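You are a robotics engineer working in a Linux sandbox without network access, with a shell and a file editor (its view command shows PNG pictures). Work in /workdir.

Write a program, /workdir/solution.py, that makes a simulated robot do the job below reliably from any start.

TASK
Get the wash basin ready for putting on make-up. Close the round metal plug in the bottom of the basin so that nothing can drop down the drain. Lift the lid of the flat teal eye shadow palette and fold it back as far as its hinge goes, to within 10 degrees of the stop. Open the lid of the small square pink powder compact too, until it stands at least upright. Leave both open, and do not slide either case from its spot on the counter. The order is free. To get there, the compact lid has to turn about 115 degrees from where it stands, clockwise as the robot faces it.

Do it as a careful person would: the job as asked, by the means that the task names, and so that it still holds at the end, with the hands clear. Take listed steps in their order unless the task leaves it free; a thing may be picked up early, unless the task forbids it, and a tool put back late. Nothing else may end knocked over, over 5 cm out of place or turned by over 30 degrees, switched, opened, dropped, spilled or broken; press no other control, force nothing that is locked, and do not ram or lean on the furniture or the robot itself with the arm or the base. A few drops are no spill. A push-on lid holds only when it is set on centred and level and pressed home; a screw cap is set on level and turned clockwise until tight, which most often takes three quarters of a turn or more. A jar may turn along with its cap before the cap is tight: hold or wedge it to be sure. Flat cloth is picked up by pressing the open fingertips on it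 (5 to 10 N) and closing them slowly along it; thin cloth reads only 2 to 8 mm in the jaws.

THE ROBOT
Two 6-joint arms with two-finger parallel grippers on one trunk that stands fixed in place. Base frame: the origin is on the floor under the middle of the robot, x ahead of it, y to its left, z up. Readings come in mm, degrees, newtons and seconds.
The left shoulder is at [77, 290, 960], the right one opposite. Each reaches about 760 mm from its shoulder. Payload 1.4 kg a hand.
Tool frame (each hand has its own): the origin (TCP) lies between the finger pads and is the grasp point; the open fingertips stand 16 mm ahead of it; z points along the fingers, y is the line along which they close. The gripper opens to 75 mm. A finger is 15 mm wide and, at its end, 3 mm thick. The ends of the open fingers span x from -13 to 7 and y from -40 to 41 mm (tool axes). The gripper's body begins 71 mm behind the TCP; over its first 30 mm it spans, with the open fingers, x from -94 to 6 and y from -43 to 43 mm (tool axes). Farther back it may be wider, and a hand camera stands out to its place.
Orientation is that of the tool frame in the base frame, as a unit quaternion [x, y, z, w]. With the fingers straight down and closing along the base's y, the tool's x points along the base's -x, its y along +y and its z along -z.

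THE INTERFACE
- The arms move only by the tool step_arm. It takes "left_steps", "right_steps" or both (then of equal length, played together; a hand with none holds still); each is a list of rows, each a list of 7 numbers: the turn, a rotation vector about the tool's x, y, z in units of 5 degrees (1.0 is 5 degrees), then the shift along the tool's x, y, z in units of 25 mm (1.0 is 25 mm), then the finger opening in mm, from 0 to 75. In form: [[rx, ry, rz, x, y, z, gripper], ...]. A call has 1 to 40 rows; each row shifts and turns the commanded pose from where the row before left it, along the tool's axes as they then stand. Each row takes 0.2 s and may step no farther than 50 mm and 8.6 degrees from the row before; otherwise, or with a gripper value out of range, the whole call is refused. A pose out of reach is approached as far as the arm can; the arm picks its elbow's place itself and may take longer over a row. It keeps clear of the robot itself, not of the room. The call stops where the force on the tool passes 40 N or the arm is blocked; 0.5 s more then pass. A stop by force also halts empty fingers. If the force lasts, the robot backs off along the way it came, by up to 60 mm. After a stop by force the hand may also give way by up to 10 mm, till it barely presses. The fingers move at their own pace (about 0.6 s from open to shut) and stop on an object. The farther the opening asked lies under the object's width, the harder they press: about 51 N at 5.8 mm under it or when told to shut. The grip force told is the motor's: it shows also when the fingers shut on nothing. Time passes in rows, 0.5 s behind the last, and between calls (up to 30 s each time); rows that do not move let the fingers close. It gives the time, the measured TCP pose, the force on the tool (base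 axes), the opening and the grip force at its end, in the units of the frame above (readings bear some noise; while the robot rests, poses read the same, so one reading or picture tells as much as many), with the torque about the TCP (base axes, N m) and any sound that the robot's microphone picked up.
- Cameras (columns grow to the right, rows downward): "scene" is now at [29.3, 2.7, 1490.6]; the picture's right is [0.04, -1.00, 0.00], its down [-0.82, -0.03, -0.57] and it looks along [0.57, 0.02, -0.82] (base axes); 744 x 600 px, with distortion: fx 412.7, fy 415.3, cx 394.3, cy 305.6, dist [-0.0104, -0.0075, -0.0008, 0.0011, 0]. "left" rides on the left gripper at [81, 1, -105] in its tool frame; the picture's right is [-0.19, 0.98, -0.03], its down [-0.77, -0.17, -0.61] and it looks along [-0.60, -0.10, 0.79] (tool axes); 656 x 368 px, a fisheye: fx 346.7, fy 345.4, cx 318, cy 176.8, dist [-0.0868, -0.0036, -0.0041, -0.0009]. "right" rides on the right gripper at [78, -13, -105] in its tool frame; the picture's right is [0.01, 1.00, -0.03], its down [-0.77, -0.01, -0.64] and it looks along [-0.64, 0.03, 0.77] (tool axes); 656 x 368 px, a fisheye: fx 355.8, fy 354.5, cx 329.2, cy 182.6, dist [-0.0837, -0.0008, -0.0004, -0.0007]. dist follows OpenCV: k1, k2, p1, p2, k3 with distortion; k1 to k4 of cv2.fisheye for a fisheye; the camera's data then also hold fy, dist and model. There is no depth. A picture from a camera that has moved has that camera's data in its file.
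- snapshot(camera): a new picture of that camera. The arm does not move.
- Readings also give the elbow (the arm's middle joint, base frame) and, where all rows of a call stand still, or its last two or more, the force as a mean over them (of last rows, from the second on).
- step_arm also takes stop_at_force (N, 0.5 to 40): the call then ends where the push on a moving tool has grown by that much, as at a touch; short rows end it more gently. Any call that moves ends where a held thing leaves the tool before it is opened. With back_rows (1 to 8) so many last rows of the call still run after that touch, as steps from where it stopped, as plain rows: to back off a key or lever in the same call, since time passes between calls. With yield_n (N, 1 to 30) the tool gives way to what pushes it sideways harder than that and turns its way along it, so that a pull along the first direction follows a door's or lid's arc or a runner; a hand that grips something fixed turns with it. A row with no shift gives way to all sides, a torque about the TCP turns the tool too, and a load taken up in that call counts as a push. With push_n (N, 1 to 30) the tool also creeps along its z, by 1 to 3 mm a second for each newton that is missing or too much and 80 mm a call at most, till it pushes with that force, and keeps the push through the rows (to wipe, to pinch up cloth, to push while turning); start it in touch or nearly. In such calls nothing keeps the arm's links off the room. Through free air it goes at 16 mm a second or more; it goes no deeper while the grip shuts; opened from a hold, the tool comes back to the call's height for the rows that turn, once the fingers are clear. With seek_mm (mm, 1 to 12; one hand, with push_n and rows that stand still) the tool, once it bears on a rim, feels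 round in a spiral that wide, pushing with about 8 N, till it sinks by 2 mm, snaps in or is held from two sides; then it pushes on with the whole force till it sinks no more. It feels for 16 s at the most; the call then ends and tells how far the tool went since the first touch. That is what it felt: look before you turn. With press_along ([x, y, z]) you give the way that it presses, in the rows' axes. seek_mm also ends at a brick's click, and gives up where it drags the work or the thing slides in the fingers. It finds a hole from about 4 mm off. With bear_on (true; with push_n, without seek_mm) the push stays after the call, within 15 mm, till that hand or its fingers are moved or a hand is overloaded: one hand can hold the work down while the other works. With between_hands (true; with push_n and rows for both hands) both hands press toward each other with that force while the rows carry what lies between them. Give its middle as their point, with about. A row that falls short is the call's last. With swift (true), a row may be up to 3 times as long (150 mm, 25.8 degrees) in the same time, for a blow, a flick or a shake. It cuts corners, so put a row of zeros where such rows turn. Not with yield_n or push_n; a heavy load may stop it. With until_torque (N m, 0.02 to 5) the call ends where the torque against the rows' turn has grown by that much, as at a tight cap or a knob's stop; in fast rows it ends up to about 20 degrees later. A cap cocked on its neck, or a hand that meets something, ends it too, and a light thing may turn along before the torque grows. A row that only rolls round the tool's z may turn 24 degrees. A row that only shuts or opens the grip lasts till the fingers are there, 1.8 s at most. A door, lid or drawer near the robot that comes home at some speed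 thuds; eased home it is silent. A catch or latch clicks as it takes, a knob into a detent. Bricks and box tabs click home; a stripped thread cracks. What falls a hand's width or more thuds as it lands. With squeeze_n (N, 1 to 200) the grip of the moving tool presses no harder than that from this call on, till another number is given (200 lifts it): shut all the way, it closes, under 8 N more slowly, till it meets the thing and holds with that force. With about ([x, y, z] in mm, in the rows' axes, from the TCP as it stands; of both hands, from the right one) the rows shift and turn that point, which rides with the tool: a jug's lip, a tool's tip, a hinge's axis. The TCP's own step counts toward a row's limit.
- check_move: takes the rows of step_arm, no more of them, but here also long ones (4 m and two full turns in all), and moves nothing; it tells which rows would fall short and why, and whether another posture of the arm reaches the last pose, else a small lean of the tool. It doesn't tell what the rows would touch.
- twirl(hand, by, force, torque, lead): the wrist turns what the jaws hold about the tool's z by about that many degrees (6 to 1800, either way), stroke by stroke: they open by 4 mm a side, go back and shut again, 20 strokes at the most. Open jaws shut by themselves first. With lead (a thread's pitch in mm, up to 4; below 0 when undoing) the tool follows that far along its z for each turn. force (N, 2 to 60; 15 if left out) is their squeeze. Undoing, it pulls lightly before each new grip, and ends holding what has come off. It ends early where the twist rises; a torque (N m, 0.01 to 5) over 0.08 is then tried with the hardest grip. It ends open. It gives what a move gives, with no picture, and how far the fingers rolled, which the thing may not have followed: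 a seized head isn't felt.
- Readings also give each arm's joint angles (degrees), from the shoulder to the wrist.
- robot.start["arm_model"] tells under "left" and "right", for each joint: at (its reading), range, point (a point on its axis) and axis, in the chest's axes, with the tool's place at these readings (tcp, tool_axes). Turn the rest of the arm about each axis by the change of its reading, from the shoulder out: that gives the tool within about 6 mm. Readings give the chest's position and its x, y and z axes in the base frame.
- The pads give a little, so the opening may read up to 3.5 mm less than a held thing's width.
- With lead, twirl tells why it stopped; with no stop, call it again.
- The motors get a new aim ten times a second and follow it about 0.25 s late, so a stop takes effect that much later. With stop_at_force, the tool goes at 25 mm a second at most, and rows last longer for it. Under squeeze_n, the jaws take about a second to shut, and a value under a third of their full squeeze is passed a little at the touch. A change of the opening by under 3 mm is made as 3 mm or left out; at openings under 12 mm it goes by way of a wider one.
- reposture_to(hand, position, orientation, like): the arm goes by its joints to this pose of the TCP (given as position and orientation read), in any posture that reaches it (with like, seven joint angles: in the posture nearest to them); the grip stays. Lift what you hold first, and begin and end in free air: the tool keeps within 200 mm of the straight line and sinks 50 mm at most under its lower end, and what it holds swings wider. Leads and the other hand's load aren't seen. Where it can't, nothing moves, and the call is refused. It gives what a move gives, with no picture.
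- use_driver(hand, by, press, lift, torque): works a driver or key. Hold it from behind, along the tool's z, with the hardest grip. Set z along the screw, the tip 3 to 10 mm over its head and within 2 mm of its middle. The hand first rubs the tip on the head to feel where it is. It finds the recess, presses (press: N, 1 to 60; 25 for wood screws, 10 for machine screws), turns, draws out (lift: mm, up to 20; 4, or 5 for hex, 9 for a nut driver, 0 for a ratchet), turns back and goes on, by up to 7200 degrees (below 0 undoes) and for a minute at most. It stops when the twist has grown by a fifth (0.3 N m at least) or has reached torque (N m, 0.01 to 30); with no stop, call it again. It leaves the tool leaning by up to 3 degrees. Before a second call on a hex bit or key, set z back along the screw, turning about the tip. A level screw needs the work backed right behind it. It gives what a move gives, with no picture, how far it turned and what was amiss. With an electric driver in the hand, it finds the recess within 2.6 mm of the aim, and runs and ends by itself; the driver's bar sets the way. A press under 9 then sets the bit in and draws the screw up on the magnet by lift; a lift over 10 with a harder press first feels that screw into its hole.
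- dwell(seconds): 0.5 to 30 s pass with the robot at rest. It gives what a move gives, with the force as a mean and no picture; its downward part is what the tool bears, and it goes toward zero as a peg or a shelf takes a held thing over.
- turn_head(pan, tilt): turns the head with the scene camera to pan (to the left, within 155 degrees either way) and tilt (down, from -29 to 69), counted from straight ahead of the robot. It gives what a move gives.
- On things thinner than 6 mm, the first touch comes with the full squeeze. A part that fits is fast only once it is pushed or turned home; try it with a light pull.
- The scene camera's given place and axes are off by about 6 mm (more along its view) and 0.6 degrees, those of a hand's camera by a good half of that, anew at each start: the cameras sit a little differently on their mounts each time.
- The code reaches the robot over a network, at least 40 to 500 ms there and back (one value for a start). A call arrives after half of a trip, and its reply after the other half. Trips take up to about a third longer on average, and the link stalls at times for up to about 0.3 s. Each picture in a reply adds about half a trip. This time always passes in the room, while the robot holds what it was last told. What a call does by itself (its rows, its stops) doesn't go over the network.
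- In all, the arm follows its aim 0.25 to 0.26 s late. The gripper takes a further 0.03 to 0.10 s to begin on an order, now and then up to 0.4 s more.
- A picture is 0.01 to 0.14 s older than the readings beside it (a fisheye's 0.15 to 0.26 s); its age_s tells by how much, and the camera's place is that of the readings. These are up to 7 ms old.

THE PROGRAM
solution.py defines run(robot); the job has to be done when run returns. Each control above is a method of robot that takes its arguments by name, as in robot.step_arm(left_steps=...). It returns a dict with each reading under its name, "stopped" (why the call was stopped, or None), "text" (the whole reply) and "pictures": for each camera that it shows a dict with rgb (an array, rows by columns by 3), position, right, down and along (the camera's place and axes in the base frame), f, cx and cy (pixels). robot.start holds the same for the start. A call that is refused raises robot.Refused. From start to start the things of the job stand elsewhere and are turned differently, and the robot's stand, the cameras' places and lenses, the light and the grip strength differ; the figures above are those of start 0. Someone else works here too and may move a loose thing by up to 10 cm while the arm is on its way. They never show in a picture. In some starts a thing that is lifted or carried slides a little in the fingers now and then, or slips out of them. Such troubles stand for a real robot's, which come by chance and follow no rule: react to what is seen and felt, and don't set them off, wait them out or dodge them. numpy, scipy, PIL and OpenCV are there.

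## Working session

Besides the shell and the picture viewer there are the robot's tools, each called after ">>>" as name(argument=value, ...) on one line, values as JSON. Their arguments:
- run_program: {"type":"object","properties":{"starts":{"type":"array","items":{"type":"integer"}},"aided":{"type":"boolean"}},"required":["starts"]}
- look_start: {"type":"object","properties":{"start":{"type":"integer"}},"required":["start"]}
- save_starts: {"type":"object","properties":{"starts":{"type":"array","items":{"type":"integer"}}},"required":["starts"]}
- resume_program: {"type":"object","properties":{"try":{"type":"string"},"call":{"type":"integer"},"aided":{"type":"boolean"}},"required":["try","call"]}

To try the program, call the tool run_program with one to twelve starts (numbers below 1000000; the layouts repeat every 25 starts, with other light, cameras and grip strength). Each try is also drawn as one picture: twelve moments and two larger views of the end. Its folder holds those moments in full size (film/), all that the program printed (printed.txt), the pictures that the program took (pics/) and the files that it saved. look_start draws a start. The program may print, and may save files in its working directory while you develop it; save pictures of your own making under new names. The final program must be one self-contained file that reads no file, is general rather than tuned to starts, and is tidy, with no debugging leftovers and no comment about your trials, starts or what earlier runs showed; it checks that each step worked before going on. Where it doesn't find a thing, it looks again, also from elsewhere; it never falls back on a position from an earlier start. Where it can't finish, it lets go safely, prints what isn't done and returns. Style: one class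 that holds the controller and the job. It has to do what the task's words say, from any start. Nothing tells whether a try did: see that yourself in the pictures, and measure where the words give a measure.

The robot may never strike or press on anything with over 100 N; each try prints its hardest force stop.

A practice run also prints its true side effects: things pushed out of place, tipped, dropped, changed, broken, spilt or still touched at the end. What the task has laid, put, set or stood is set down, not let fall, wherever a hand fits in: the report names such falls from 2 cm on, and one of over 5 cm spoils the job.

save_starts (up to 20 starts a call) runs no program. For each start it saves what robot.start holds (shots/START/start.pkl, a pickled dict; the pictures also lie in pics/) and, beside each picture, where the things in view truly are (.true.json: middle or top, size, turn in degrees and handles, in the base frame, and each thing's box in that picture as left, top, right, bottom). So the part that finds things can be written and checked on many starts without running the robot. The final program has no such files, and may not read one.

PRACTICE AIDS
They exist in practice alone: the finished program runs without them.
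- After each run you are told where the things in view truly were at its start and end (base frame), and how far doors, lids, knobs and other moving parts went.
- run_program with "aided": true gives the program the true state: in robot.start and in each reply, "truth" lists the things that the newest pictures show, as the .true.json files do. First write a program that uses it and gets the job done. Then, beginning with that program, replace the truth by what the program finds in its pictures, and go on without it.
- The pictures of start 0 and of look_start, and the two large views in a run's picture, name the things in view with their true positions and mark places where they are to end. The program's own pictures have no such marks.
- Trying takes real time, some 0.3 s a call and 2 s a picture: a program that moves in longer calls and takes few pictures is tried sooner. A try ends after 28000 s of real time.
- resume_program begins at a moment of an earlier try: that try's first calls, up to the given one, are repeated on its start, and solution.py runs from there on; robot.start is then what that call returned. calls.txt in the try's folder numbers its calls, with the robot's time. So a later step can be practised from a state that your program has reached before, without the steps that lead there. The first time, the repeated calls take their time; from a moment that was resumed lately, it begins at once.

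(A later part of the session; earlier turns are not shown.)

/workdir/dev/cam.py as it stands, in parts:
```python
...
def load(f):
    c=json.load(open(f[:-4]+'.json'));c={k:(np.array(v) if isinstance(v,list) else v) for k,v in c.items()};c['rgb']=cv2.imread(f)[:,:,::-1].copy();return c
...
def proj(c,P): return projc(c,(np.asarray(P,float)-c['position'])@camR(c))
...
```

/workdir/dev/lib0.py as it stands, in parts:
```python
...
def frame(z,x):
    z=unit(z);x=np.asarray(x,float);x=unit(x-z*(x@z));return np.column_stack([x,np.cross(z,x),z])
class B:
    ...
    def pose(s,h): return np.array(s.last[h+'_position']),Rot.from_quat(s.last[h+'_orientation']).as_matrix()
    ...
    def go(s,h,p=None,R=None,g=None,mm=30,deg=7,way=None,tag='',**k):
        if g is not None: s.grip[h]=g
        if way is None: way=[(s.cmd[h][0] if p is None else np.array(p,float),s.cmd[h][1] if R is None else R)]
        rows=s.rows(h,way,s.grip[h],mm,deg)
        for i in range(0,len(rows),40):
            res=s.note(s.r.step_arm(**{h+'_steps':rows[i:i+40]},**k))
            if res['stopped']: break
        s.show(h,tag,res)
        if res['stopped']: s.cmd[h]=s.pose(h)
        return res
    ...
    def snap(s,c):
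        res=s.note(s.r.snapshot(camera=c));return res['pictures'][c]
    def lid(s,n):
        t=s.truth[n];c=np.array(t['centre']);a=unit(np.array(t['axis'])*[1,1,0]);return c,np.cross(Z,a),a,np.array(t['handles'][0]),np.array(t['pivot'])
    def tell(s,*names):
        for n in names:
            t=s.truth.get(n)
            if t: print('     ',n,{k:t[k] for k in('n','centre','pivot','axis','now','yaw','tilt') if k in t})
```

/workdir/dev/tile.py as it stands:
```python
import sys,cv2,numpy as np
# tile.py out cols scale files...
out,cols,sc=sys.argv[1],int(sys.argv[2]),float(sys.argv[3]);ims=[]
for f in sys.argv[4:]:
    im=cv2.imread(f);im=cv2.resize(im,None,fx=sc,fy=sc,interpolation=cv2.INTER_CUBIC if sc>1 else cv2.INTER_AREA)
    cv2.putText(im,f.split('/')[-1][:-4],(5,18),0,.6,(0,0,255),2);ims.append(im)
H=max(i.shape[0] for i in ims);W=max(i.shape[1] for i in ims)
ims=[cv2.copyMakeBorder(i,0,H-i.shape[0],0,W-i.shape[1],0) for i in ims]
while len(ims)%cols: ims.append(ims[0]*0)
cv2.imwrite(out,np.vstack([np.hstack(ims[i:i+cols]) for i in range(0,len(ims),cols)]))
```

View /workdir/dev/t.png

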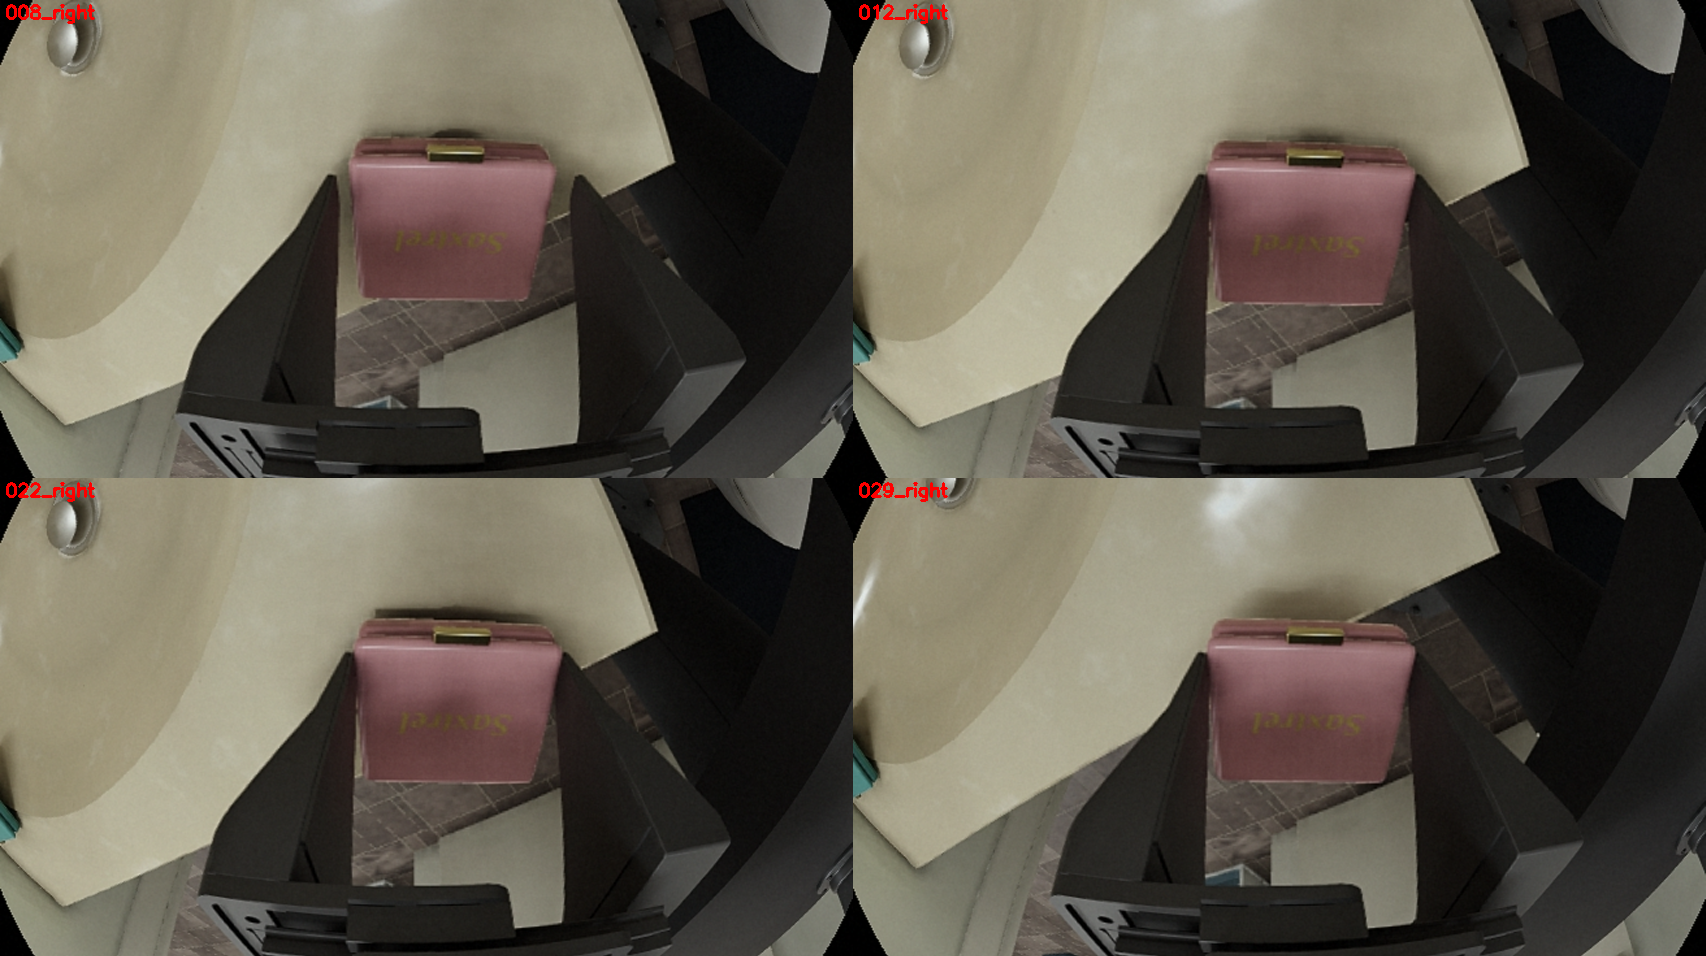

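```bash
cd /workdir; cat >> dev/lib0.py <<'E'
    def fine(b,h,p,n=3):
        for i in range(n):
            e=p-b.pose(h)[0]
            b.quiet=i<n-1
            b.go(h,b.cmd[h][0]+e*(1 if i else .8),mm=4)
        b.quiet=False
E
sed -i "s/^        s.show(h,tag,res)/        if not getattr(s,'quiet',False): s.show(h,tag,res)/" dev/lib0.py
cat > dev/e2.py <<'E'
def run(robot):
    b=B(robot);h='right'
    c,n,a,hd,pv=b.lid('clid')
    R=frame(-Z,n)
    off=R[:,1]*5-R[:,0]*5
    b.go(h,hd+Z*80,R)
    for k,(out,dz,g) in enumerate([(20,8,75),(20,6,75),(20,4,75),(20,2,75),(39,-3,35)]):
        b.snap(h);c,n,a,hd,pv=b.lid('clid')
        tip=c+n*out+Z*dz
        b.go(h,tip+off+Z*40,R,g=g)
        b.fine(h,tip+off+Z*16)
        b.snap(h)
        b.go(h,g=0,squeeze_n=5);b.snap(h);b.tell('clid','powder compact')
        c0=b.cmd[h][0].copy()
        b.go(h,c0+Z*20,mm=2);b.snap(h);b.tell('clid','powder compact')
        b.go(h,c0,mm=2)
        b.go(h,g=g)
        b.go(h,c0+Z*35)
        print('---')
E
cat dev/lib0.py dev/e2.py > solution.py
```

```text
(no output)
```

>>> run_program(starts=[0], aided=true)

```text
start 0: the program ran to its end; ended at 100 s after 66 calls; force stops 0; side effects: none; picture: runs/006_start0/film.png
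truly, at the start (base frame, mm): basin stopper middle [588.0, -122.0, 700.0], slid to 14.0 (shut 0.0, open 14.0); compact lid middle [731.0, 101.0, 814.0], turned to -0.0 degrees (shut 0.0, open 115.0); compact lid middle [321.0, -78.0, 814.0], turned to -0.0 degrees (shut 0.0, open 115.0); powder compact middle [321.0, -77.0, 803.0], turned 6.0 degrees; soap pump middle [504.0, -322.0, 972.0], slid to -0.0 (shut 0.0, open 12.0); soap bottle middle [500.0, -328.0, 875.0], turned -155.0 degrees; small rubber duck middle [571.0, -343.0, 1058.0], turned -171.0 degrees; bath soap box middle [526.0, -393.0, 1054.0], turned -141.0 degrees; tip-out tray middle [490.0, 59.0, 664.0], turned to -0.0 degrees (shut 0.0, open 40.0); cold basin tap middle [621.0, -293.0, 846.0], turned to 0.0 degrees (shut 0.0, open 120.0); toothbrush middle [619.0, -344.0, 1129.0], turned -51.0 degrees; drain lift rod middle [674.0, -271.0, 869.0], slid to -0.0 (shut 0.0, open 20.0); hot basin tap middle [706.0, -223.0, 846.0], turned to 0.0 degrees (shut 0.0, open 120.0)
truly, at the end (base frame, mm): basin stopper middle [588.0, -122.0, 700.0], slid to 14.0 (shut 0.0, open 14.0); compact lid middle [731.0, 101.0, 814.0], turned to -0.0 degrees (shut 0.0, open 115.0); compact lid middle [276.0, -96.0, 814.0], turned to -0.0 degrees (shut 0.0, open 115.0); powder compact middle [276.0, -96.0, 803.0], turned 7.0 degrees; soap bottle middle [500.0, -328.0, 875.0], turned -155.0 degrees; soap pump middle [504.0, -322.0, 972.0], slid to -0.0 (shut 0.0, open 12.0); tip-out tray middle [490.0, 59.0, 664.0], turned to -0.0 degrees (shut 0.0, open 40.0); cold basin tap middle [621.0, -293.0, 846.0], turned to 0.0 degrees (shut 0.0, open 120.0); toilet roll middle [363.0, -352.0, 533.0], turned 129.0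 degrees; sprayer trigger middle [245.0, -504.0, 684.0], turned to -0.0 degrees (shut 0.0, open 9.0); small rubber duck middle [571.0, -343.0, 1058.0], turned -171.0 degrees; bath soap box middle [526.0, -393.0, 1054.0], turned -141.0 degrees; drain lift rod middle [674.0, -271.0, 869.0], slid to -0.0 (shut 0.0, open 20.0); bidet sprayer middle [275.0, -525.0, 664.0], turned 129.0 degrees; flush lever middle [121.0, -500.0, 684.0], turned to -0.0 degrees (shut 0.0, open 32.0); hot basin tap middle [706.0, -223.0, 846.0], turned to 0.0 degrees (shut 0.0, open 120.0)
truly, parts that move: basin stopper slides from 0 (shut) to 14 (open) mm: 14 at the start, 14 to 14 on the way, 14 at the end; compact lid turns from 0 (shut) to 115 (open) degrees: -0 at the start, -0 to -0 on the way, -0 at the end; compact lid turns from 0 (shut) to 115 (open) degrees: -0 at the start, -0 to -0 on the way, -0 at the end; soap pump slides from 0 (shut) to 12 (open) mm: -0 at the start, -0 to -0 on the way, -0 at the end; tip-out tray turns from 0 (shut) to 40 (open) degrees: -0 at the start, -0 to -0 on the way, -0 at the end; cold basin tap turns from 0 (shut) to 120 (open) degrees: 0 at the start, 0 to 0 on the way, 0 at the end; drain lift rod slides from 0 (shut) to 20 (open) mm: -0 at the start, -0 to -0 on the way, -0 at the end; hot basin tap turns from 0 (shut) to 120 (open) degrees: 0 at the start, 0 to 0 on the way, 0 at the end
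err [-1.  -1.2 -5.2] [-0.6  0.4  0.3] F [-0.3, -1.2, -2.9] g 74.9 None
---
42  t 65.5 p [294.1 -97.4 853.5] err [ 1.4  2.1 -2.5] [-0.3 -0.   0.3] F [5.7, 3.6, -0.2] g 74.9 None
45  t 69.7 p [293.  -99.6 832.1] err [2.  1.8 3.8] [ 0.5 -0.8  0.1] F [-0.1, 0.4, 1.6] g 74.9 None
47  t 71.9 p [ 292.5 -100.3  830.4] err [1.5 1.1 2.1] [ 0.5 -0.5 -0. ] F [-0.2, 1.0, -0.2] g 63.8 None
      clid {'n': 49, 'centre': [294.0, -83.0, 814.0], 'pivot': [290.0, -54.0, 810.0], 'axis': [-0.99, -0.14, 0.0], 'now': -0.0}
      powder compact {'n': 49, 'centre': [294.0, -83.0, 803.0], 'yaw': 8.0, 'tilt': 0}
49  t 75.0 p [ 289.  -102.3  839.1] err [-2.  -0.9 -9.2] [-0.4  0.4  0.3] F [-1.1, -1.6, -1.1] g 50.2 stopped in row 8 (right hand): the held thing left the tool; the commanded pose is now the measured one
      clid {'n': 51, 'centre': [293.0, -86.0, 814.0], 'pivot': [288.0, -56.0, 810.0], 'axis': [-0.99, -0.15, 0.0], 'now': -0.0}
      powder compact {'n': 51, 'centre': [292.0, -85.0, 803.0], 'yaw': 8.0, 'tilt': 0}
51  t 77.6 p [ 291.6 -100.3  832.5] err [0.6 1.1 4.2] [ 0.6 -0.4 -0.2] F [0.3, 1.3, 2.0] g 11.0 None
52  t 79.4 p [ 294.4 -101.2  833.2] err [3.4 0.2 4.9] [-0.  -1.2  0. ] F [-0.1, 0.4, 2.7] g 74.5 None
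53  t 80.6 p [ 290.7 -103.6  857.1] err [-0.3 -2.2 -6.2] [-1.  -0.1  0.2] F [-1.2, -0.8, -2.9] g 74.5 None
---
55  t 82.5 p [ 271.5 -124.4  848.3] err [-0.1  0.9 -2.7] [-0.5  0.1  0.1] F [-1.2, -0.7, -0.1] g 61.6 None
58  t 86.9 p [ 273.4 -123.6  832.2] err [ 4.8  5.4 12.2] [ 1.  -1.1  0.1] F [0.1, 2.9, 9.5] g 34.6 None
60  t 90.4 p [ 269.9 -127.6  831.6] err [ 1.3  1.4 11.6] [ 0.4 -0.5  0.1] F [-1.3, 0.1, 9.0] g 0.0 None
      clid {'n': 62, 'centre': [285.0, -93.0, 814.0], 'pivot': [280.0, -63.0, 810.0], 'axis': [-0.99, -0.16, 0.0], 'now': -0.0}
      powder compact {'n': 62, 'centre': [285.0, -92.0, 803.0], 'yaw': 9.0, 'tilt': 0}
62  t 93.7 p [ 265.9 -131.   836.2] err [-2.7 -2.  -3.8] [-0.8  0.5  0.3] F [-0.6, -0.9, -2.8] g 0.0 None
      clid {'n': 64, 'centre': [285.0, -93.0, 814.0], 'pivot': [280.0, -63.0, 810.0], 'axis': [-0.99, -0.16, 0.0], 'now': -0.0}
      powder compact {'n': 64, 'centre': [285.0, -92.0, 803.0], 'yaw': 9.0, 'tilt': 0}
64  t 97.1 p [ 269.8 -127.1  831.5] err [ 1.2  1.9 11.5] [ 0.4 -0.7  0.3] F [-1.7, 0.0, 7.3] g 0.0 None
65  t 98.4 p [ 277.7 -125.5  832.5] err [ 9.1  3.5 12.5] [ 0.4 -3.   0.2] F [0.0, -0.3, 7.7] g 35.0 None
66  t 99.6 p [ 266.6 -131.9  850.9] err [-2.  -2.9 -4.1] [-1.   0.4  0.1] F [-0.9, -0.7, -2.4] g 35.0 None
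---
```

```bash
cd /workdir; grep -v "powder" runs/006_start0/printed.txt | head -30 | sed 's/err.*F \[/F [/; s/.pivot.*now/now/' | cut -c1-150; python3 - <<'E'
import cv2,numpy as np,glob
fs=sorted(glob.glob('runs/006_start0/pics/*right.png'))[1:]
t=[]
for f in fs:
    im=cv2.resize(cv2.imread(f)[60:260,220:500],None,fx=1.5,fy=1.5);cv2.putText(im,f[-13:-10],(5,18),0,.6,(0,0,255),2);t.append(im)
t=[x for i,x in enumerate(t) if i%4]
cv2.imwrite('dev/t.png',np.hstack([np.vstack(t[i:i+3]) for i in range(0,12,3)]))
E
```

```text
1  t 3.5 p [ 324.2 -110.   896. ] F [-4.3, -4.2, 0.0] g 74.9 None
3  t 5.3 p [320.  -94.  867.9] F [2.9, 0.5, 1.7] g 74.9 None
6  t 9.7 p [317.  -93.6 837.3] F [-1.0, -0.1, 1.3] g 74.9 None
8  t 15.8 p [317.8 -93.2 836.8] F [-1.0, -0.9, 2.1] g 0.4 None
      clid {'n': 10, 'centre': [321.0, -78.0, 814.0], now': -0.0}
10  t 19.1 p [313.7 -97.4 848.5] F [0.6, -0.4, -1.8] g 0.4 None
      clid {'n': 12, 'centre': [321.0, -78.0, 814.0], now': -0.0}
12  t 22.4 p [318.  -92.7 839. ] F [0.6, 0.4, 1.2] g 0.4 None
13  t 23.9 p [317.2 -93.  837.3] F [-0.7, -0.7, 1.3] g 74.9 None
14  t 25.1 p [314.3 -96.4 864.9] F [0.2, -0.5, -3.4] g 74.9 None
---
16  t 26.7 p [318.9 -92.8 863.8] F [1.6, 1.6, 0.2] g 74.9 None
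19  t 31.1 p [317.2 -93.4 835. ] F [2.1, 2.6, 0.4] g 74.9 None
21  t 37.2 p [316.5 -95.  832.8] F [-1.0, -1.3, 1.1] g 0.8 None
      clid {'n': 23, 'centre': [324.0, -78.0, 814.0], now': -0.0}
23  t 40.5 p [313.4 -97.9 844.6] F [-0.2, 0.2, -1.9] g 0.8 None
      clid {'n': 25, 'centre': [324.0, -78.0, 814.0], now': -0.0}
25  t 43.9 p [317.8 -93.5 835.2] F [0.5, 0.2, 1.0] g 0.8 None
26  t 45.4 p [317.8 -93.6 834. ] F [-0.4, 0.8, 1.4] g 74.9 None
27  t 46.6 p [315.4 -97.5 860.4] F [-1.4, -1.8, -2.7] g 74.9 None
---
29  t 48.1 p [318.  -95.4 859.4] F [-2.9, -2.1, 2.1] g 74.9 None
32  t 52.6 p [320.4 -94.4 832.3] F [1.5, 1.7, 0.7] g 74.9 None
34  t 54.9 p [319.9 -94.3 831.3] F [0.0, -1.1, 1.2] g 63.8 None
      clid {'n': 36, 'centre': [321.0, -77.0, 814.0], now': 0.0}
36  t 58.8 p [317.2 -98.1 839.6] F [-2.0, -2.6, 0.5] g 35.0 stopped in row 7 (right hand): the held thing left the tool; the commanded pose is now the
      clid {'n': 38, 'centre': [319.0, -80.0, 814.0], now': -0.0}
38  t 61.3 p [320.3 -94.6 833.7] F [0.0, 0.1, 1.6] g 0.0 None
39  t 62.7 p [321.2 -94.2 832.8] F [0.3, 0.0, 2.3] g 74.9 None
40  t 63.9 p [318.2 -96.7 859.3] F [-0.3, -1.2, -2.9] g 74.9 None
```

View /workdir/dev/t.png

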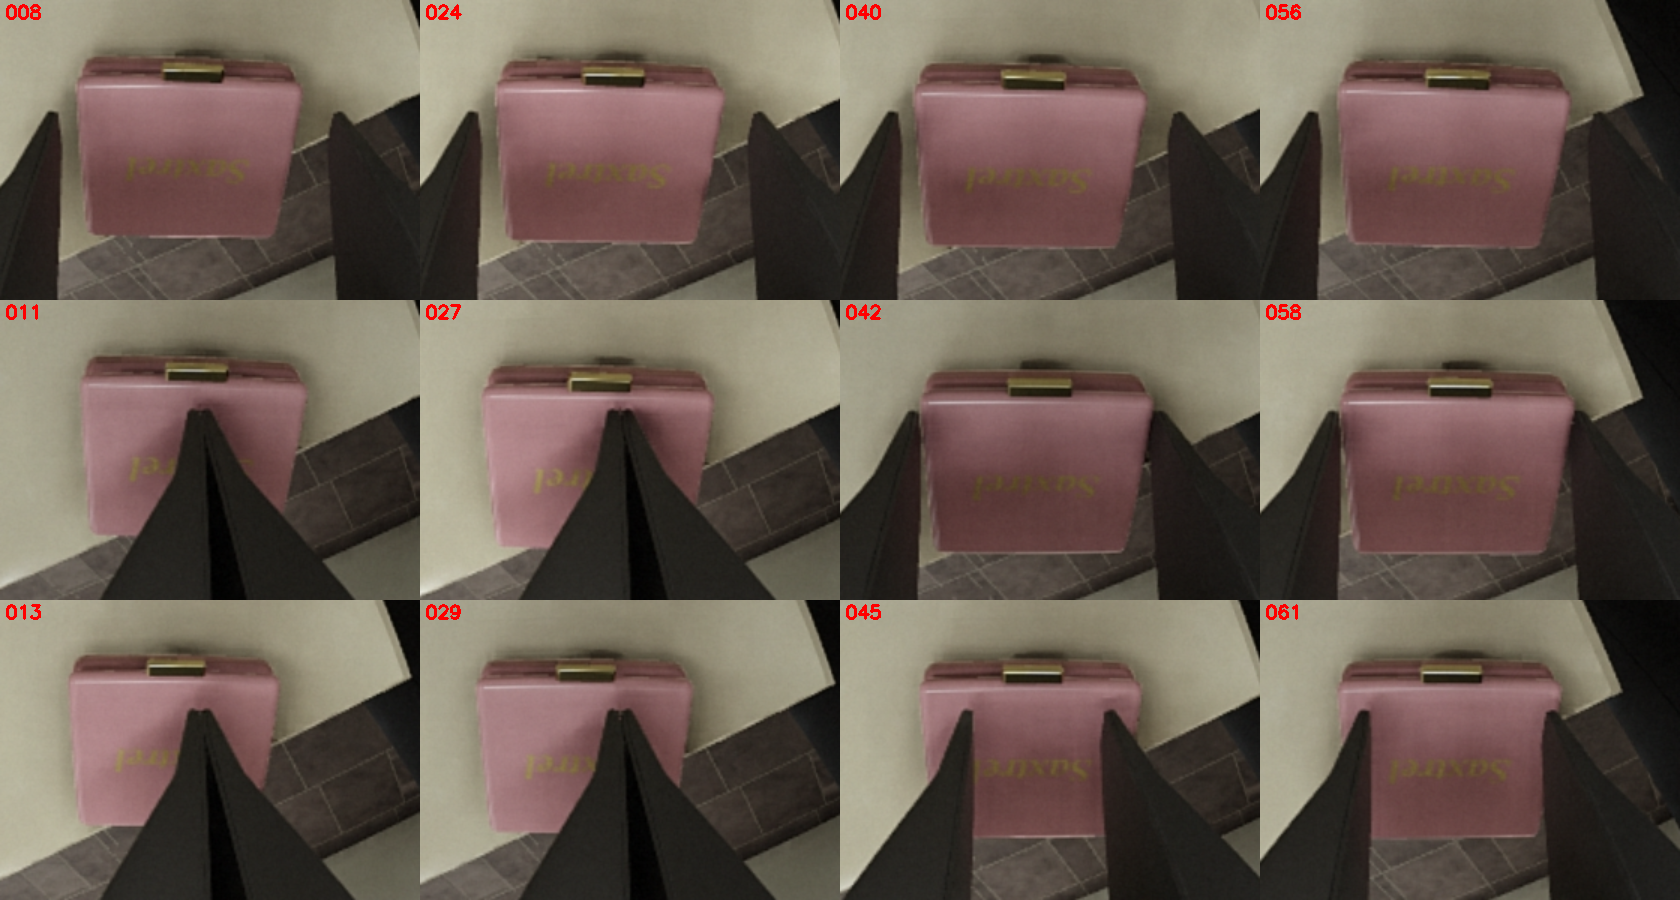

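```bash
cd /workdir; cat > dev/e3.py <<'E'
def run(robot):
    b=B(robot);h='right'
    # left camera looks at the right fingers from the side
    RL=frame([0,-.55,-1],[0,1,0])
    b.go('left',[330,60,1000],frame(-Z,[-1,1,0]))
    b.go('left',[330,-10,1020],RL)
    b.go('right',[330,-70,975],frame(-Z,[-1,0,0]),g=40)
    b.snap('left');b.snap('scene')
    b.go('right',g=0);b.go('right');b.snap('left')
    b.go('right',[330,-70,975],frame(-Z,[0,1,0]),g=0);b.snap('left')
    b.go('right',g=40);b.go('right');b.snap('left')
    b.go('left',[330,160,1020],RL)
    c,n,a,hd,pv=b.lid('clid')
    R=frame(-Z,n)
    off=R[:,1]*5-R[:,0]*5
    b.go(h,hd+Z*100,frame(-Z,[-1,0,0]))
    b.go(h,hd+Z*80,R)
    for k,(out,dz,g) in enumerate([(46,-5,35),(44,-5,35),(42,-5,35)]):
        b.snap(h);c,n,a,hd,pv=b.lid('clid')
        tip=c+n*out+Z*dz
        b.go(h,tip+off+Z*40+n*8,R,g=g)
        b.go(h,tip+off+Z*16+n*8,R,g=g,mm=5)
        b.fine(h,tip+off+Z*16)
        b.snap(h)
        b.go(h,g=0,squeeze_n=10);b.snap(h);b.tell('clid','powder compact')
        c0=b.cmd[h][0].copy()
        for up in(14,20,26):
            b.go(h,c0+Z*up,mm=2);b.snap(h);b.tell('clid','powder compact')
        b.go(h,c0,mm=2)
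        b.go(h,g=g)
        b.go(h,c0+Z*35+n*10)
        print('---')
    print('\n'*2000)
E
cat dev/lib0.py dev/e3.py > solution.py
```

```text
(no output)
```

>>> run_program(starts=[0], aided=true)

```text
start 0: the program ran to its end; ended at 102 s after 70 calls; force stops 0; side effects: none; picture: runs/007_start0/film.png
truly, at the start (base frame, mm): basin stopper middle [588.0, -122.0, 700.0], slid to 14.0 (shut 0.0, open 14.0); compact lid middle [731.0, 101.0, 814.0], turned to -0.0 degrees (shut 0.0, open 115.0); compact lid middle [321.0, -78.0, 814.0], turned to -0.0 degrees (shut 0.0, open 115.0); powder compact middle [321.0, -77.0, 803.0], turned 6.0 degrees; soap pump middle [504.0, -322.0, 972.0], slid to -0.0 (shut 0.0, open 12.0); soap bottle middle [500.0, -328.0, 875.0], turned -155.0 degrees; small rubber duck middle [571.0, -343.0, 1058.0], turned -171.0 degrees; bath soap box middle [526.0, -393.0, 1054.0], turned -141.0 degrees; tip-out tray middle [490.0, 59.0, 664.0], turned to -0.0 degrees (shut 0.0, open 40.0); cold basin tap middle [621.0, -293.0, 846.0], turned to 0.0 degrees (shut 0.0, open 120.0); toothbrush middle [619.0, -344.0, 1129.0], turned -51.0 degrees; drain lift rod middle [674.0, -271.0, 869.0], slid to -0.0 (shut 0.0, open 20.0); hot basin tap middle [706.0, -223.0, 846.0], turned to 0.0 degrees (shut 0.0, open 120.0)
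truly, at the end (base frame, mm): basin stopper middle [588.0, -122.0, 700.0], slid to 14.0 (shut 0.0, open 14.0); compact lid middle [731.0, 101.0, 814.0], turned to -0.0 degrees (shut 0.0, open 115.0); compact lid middle [311.0, -70.0, 814.0], turned to -0.0 degrees (shut 0.0, open 115.0); powder compact middle [311.0, -69.0, 803.0], turned -6.0 degrees; soap bottle middle [500.0, -328.0, 875.0], turned -155.0 degrees; soap pump middle [504.0, -322.0, 972.0], slid to -0.0 (shut 0.0, open 12.0); tip-out tray middle [490.0, 59.0, 664.0], turned to -0.0 degrees (shut 0.0, open 40.0); cold basin tap middle [621.0, -293.0, 846.0], turned to 0.0 degrees (shut 0.0, open 120.0); small rubber duck middle [571.0, -343.0, 1058.0], turned -171.0 degrees; drain lift rod middle [674.0, -271.0, 869.0], slid to -0.0 (shut 0.0, open 20.0); toilet roll middle [363.0, -352.0, 533.0], turned 129.0 degrees; bath soap box middle [526.0, -393.0, 1054.0], turned -141.0 degrees; hot basin tap middle [706.0, -223.0, 846.0], turned to 0.0 degrees (shut 0.0, open 120.0); bathroom light switch middle [672.0, 297.0, 1202.0], turned to 50.0 degrees (shut 0.0, open 50.0); sprayer trigger middle [245.0, -504.0, 684.0], turned to -0.0 degrees (shut 0.0, open 9.0); fan switch middle [705.0, 257.0, 1193.0], turned to -0.0 degrees (shut 0.0, open 50.0)
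truly, parts that move: basin stopper slides from 0 (shut) to 14 (open) mm: 14 at the start, 14 to 14 on the way, 14 at the end; compact lid turns from 0 (shut) to 115 (open) degrees: -0 at the start, -0 to -0 on the way, -0 at the end; compact lid turns from 0 (shut) to 115 (open) degrees: -0 at the start, -0 to -0 on the way, -0 at the end; soap pump slides from 0 (shut) to 12 (open) mm: -0 at the start, -0 to -0 on the way, -0 at the end; tip-out tray turns from 0 (shut) to 40 (open) degrees: -0 at the start, -0 to -0 on the way, -0 at the end; cold basin tap turns from 0 (shut) to 120 (open) degrees: 0 at the start, 0 to 0 on the way, 0 at the end; drain lift rod slides from 0 (shut) to 20 (open) mm: -0 at the start, -0 to -0 on the way, -0 at the end; hot basin tap turns from 0 (shut) to 120 (open) degrees: 0 at the start, 0 to 0 on the way, 0 at the end
, 814.0], 'pivot': [313.0, -41.0, 810.0], 'axis': [-0.99, 0.17, 0.0], 'now': -0.0}
      powder compact {'n': 68, 'centre': [309.0, -70.0, 803.0], 'yaw': -10.0, 'tilt': 0}
68  t 99.1 p [ 309.6 -111.8  827.7] err [-11.3 -36.6   9.1] [ 0.4 -0.5  2.1] F [0.2, 1.2, 1.8] g 0.0 None
69  t 100.3 p [ 309.3 -111.9  826.9] err [-11.6 -36.7   8.3] [ 0.4 -0.5  2.4] F [0.7, 1.0, 0.7] g 35.0 None
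70  t 101.5 p [ 304.3 -124.5  854.8] err [-16.2 -39.3   1.2] [-0.4  0.4  2.6] F [0.0, 0.2, -1.7] g 35.0 None
---
```

```bash
cd /workdir; grep -v "powder" runs/007_start0/printed.txt | head -24 | sed 's/.pivot.*now/now/' | cut -c1-250; ls runs/007_start0/pics/*left.png; python3 dev/tile.py dev/t.png 3 0.95 $(ls runs/007_start0/pics/*left.png | tail -4) $(ls runs/007_start0/pics/*scene.png | tail -1) $(ls runs/007_start0/pics/*right.png | tail -3| head -1)
```

```text
1  t 2.1 p [329.4  61.7 999.1] err [-0.6  1.7 -0.9] [-0.4 -0.4  0.5] F [-6.2, 6.1, -4.0] g 74.9 None
2  t 4.6 p [ 331.7   -8.9 1017.5] err [ 1.7  1.1 -2.5] [0.8 0.3 0.4] F [3.8, -1.6, 3.1] g 74.9 None
3  t 5.8 p [ 317.2 -107.2  980. ] err [-12.8 -37.2   5. ] [ 0.7 -0.1  0.2] F [-5.1, -4.2, -3.7] g 39.9 None
6  t 8.1 p [ 316.6 -106.1  979.9] err [-13.4 -36.1   4.9] [ 0.6 -0.2  0.3] F [-2.5, -2.5, -1.9] g 0.0 None
7  t 9.2 p [ 316.6 -106.1  979.9] err [-13.4 -36.1   4.9] [ 0.6 -0.2  0.3] F [-2.2, -2.5, -1.6] g 0.0 None
9  t 13.1 p [ 288.3 -118.9  977.3] err [-41.7 -48.9   2.3] [-3.   5.   9.2] F [-3.7, -4.4, 1.2] g 0.0 None
11  t 15.0 p [ 288.1 -119.1  977.3] err [-41.9 -49.1   2.3] [-3.   5.   8.8] F [-3.9, -4.7, 0.9] g 39.9 None
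12  t 16.1 p [ 288.1 -119.1  977.3] err [-41.9 -49.1   2.3] [-3.   5.   8.8] F [-3.8, -3.1, 1.1] g 39.9 None
14  t 18.6 p [ 332.4  160.  1021.2] err [2.4 0.  1.2] [ 0.6 -0.3  0.3] F [4.5, -1.7, 2.6] g 74.9 None
15  t 22.1 p [ 312.6 -144.9  921.3] err [-11.4 -35.9   7.3] [ 0.6 -0.5  1.9] F [-1.1, -1.6, 0.7] g 39.9 None
16  t 25.7 p [ 311.7 -144.9  897. ] err [-12.3 -35.9   3. ] [-0.   0.5  1.8] F [3.3, 2.1, 0.0] g 39.9 None
18  t 27.4 p [ 310.7 -160.1  857.4] err [-10.7 -32.8   8.4] [ 0.9 -0.7  2.2] F [1.6, 3.0, 1.9] g 35.0 None
19  t 29.2 p [ 309.6 -160.5  832. ] err [-11.8 -33.2   7. ] [ 0.8 -0.5  2.1] F [0.1, 0.0, 1.3] g 35.0 None
22  t 34.5 p [ 320.4 -119.   825.6] err [-14.9 -36.7   6.1] [0.6 0.  2.4] F [-2.3, -3.0, 0.8] g 35.0 None
24  t 37.8 p [ 321.4 -118.2  825.3] err [-13.9 -35.9   5.8] [ 0.5 -0.1  2.6] F [-0.4, 0.3, 0.8] g 0.0 None
      clid {'n': 26, 'centre': [316.0, -78.0, 814.0], now': -0.0}
26  t 40.6 p [ 319.4 -119.7  833.8] err [-15.9 -37.4   0.3] [-0.3  0.7  2.6] F [1.5, -0.2, -3.2] g 0.0 None
      clid {'n': 28, 'centre': [316.0, -78.0, 814.0], now': -0.0}
28  t 42.6 p [ 320.  -120.2  838.1] err [-15.3 -37.9  -1.4] [-0.4  1.   2.4] F [0.0, -0.9, -3.3] g 0.0 None
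      clid {'n': 30, 'centre': [316.0, -78.0, 814.0], now': -0.0}
30  t 44.5 p [ 319.6 -120.   844.6] err [-15.7 -37.7  -0.9] [-0.4  1.   2.6] F [0.4, -0.1, -1.9] g 0.0 None
      clid {'n': 32, 'centre': [316.0, -78.0, 814.0], now': -0.0}
32  t 48.4 p [ 323.1 -116.6  828.7] err [-12.2 -34.3   9.2] [ 0.7 -0.3  2.6] F [0.6, -0.2, 1.9] g 0.0 None
33  t 49.6 p [ 322.7 -116.8  828.2] err [-12.6 -34.5   8.7] [ 0.6 -0.2  2.6] F [-1.5, -1.6, 1.8] g 35.0 None
runs/007_start0/pics/000_left.png
runs/007_start0/pics/005_left.png
runs/007_start0/pics/009_left.png
runs/007_start0/pics/012_left.png
runs/007_start0/pics/015_left.png
```

View /workdir/dev/t.png

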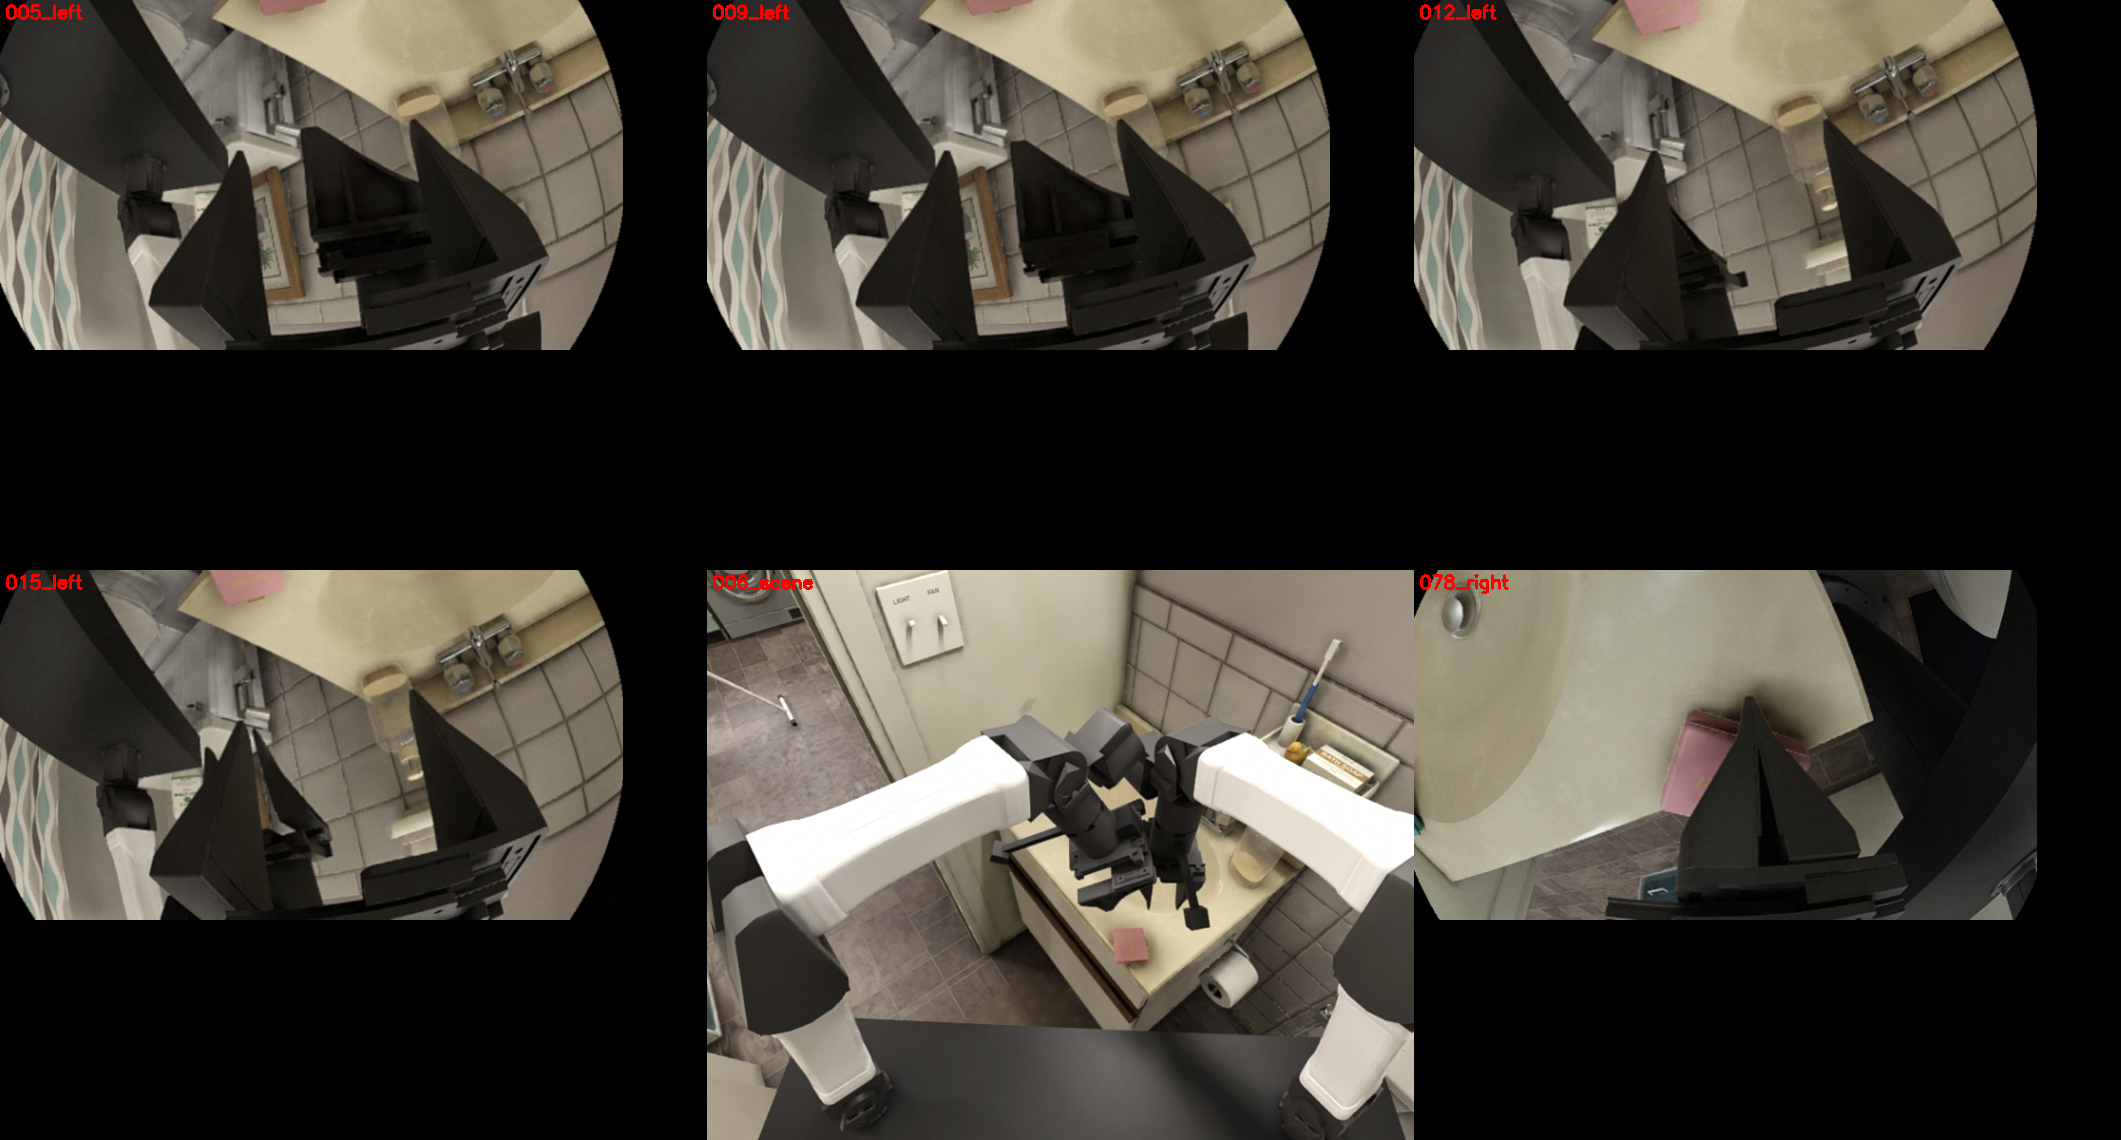

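```bash
cd /workdir; head -12 runs/007_start0/calls.txt | cut -c1-330; cat > dev/o2.py <<'E'
from cam import *
c=load('../runs/007_start0/pics/009_left.png')
p=np.array([316.6,-106.1,979.9]);R=np.diag([-1,1,-1.])
S=6
xs,zs=np.meshgrid(np.arange(40,-110,-1/S),np.arange(40,-110,-1/S))
P=p+xs[...,None]*R[:,0]+zs[...,None]*R[:,2]
uv=proj(c,P).astype(np.float32)
im=cv2.remap(c['rgb'][:,:,::-1],uv[...,0],uv[...,1],cv2.INTER_CUBIC);im=(255*(im/255)**.5).astype(np.uint8)
for k in range(0,150,10):
    cv2.line(im,(k*S,0),(k*S,900),(0,255,0) if k==40 else (0,120,0),1);cv2.line(im,(0,k*S),(900,k*S),(0,255,0) if k==40 else (0,120,0),1)
cv2.imwrite('t.png',im)
E
cd dev; python3 o2.py
```

```text
1 2.1 s step_arm
2 4.6 s step_arm
3 5.8 s step_arm
4 6.2 s snapshot
5 6.7 s snapshot
6 8.1 s step_arm
7 9.2 s step_arm
8 9.6 s snapshot
9 13.1 s step_arm
10 13.5 s snapshot
11 15.0 s step_arm
12 16.1 s step_arm
```

View /workdir/dev/t.png

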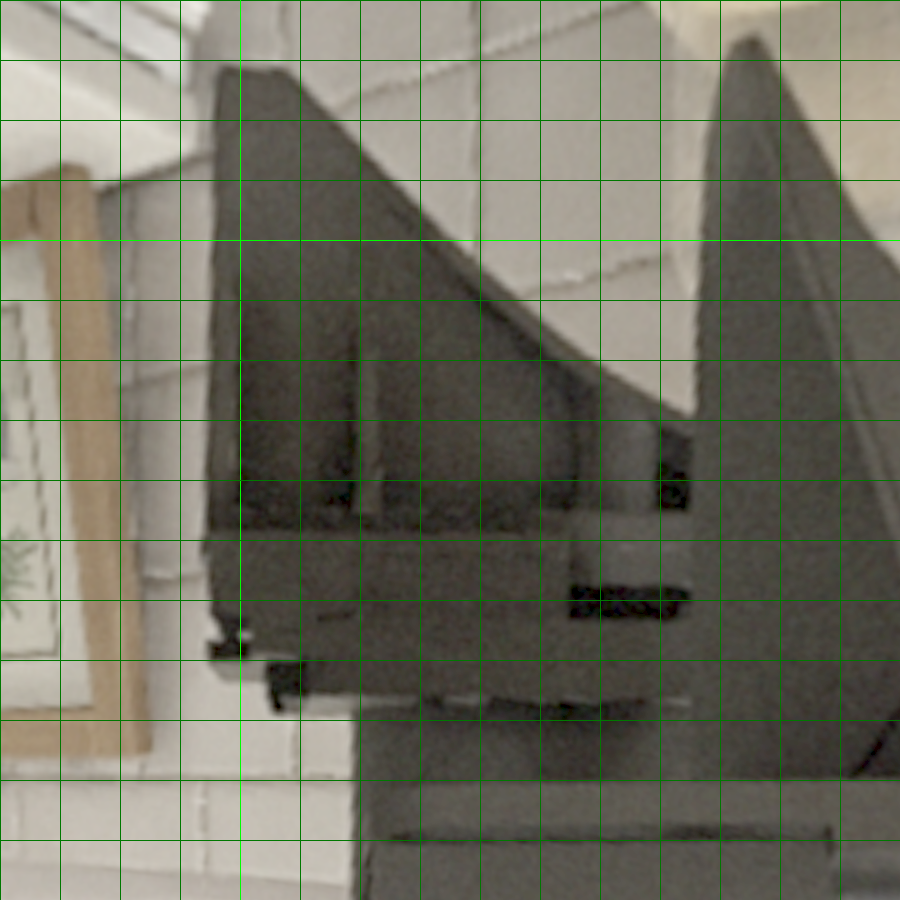

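```bash
cd /workdir; cat > dev/o3.py <<'E'
from cam import *
import pickle
tiles=[]
for s in range(0,12):
    d=pickle.load(open(f'../shots/{s}/start.pkl','rb'))
    for h in('left','right'):
        c=d['pictures'][h];R=Rot.from_quat(d[h+'_orientation']).as_matrix();p=np.array(d[h+'_position'])
        for sg in(-1,1):
            pts=np.array([[6,37.5,16],[6,40,16],[-5,37.5,16],[6,37.5,6]])*[1,sg,1]
            uv=proj(c,p+pts@R.T);x0,y0=int(uv[0,0])-24,int(uv[0,1])-20;S=4
            im=cv2.resize(c['rgb'][y0:y0+48,x0:x0+48,::-1],None,fx=S,fy=S,interpolation=cv2.INTER_CUBIC);im=(255*(im/255)**.6).astype(np.uint8)
            for q in uv: cv2.circle(im,tuple(((q-[x0,y0]+.5)*S).astype(int)),2,(0,255,0),-1)
            tiles.append(im)
cv2.imwrite('t.png',np.vstack([np.hstack(tiles[i:i+8]) for i in range(0,32,8)]))
E
cd dev; python3 o3.py
```

```text
(no output)
```

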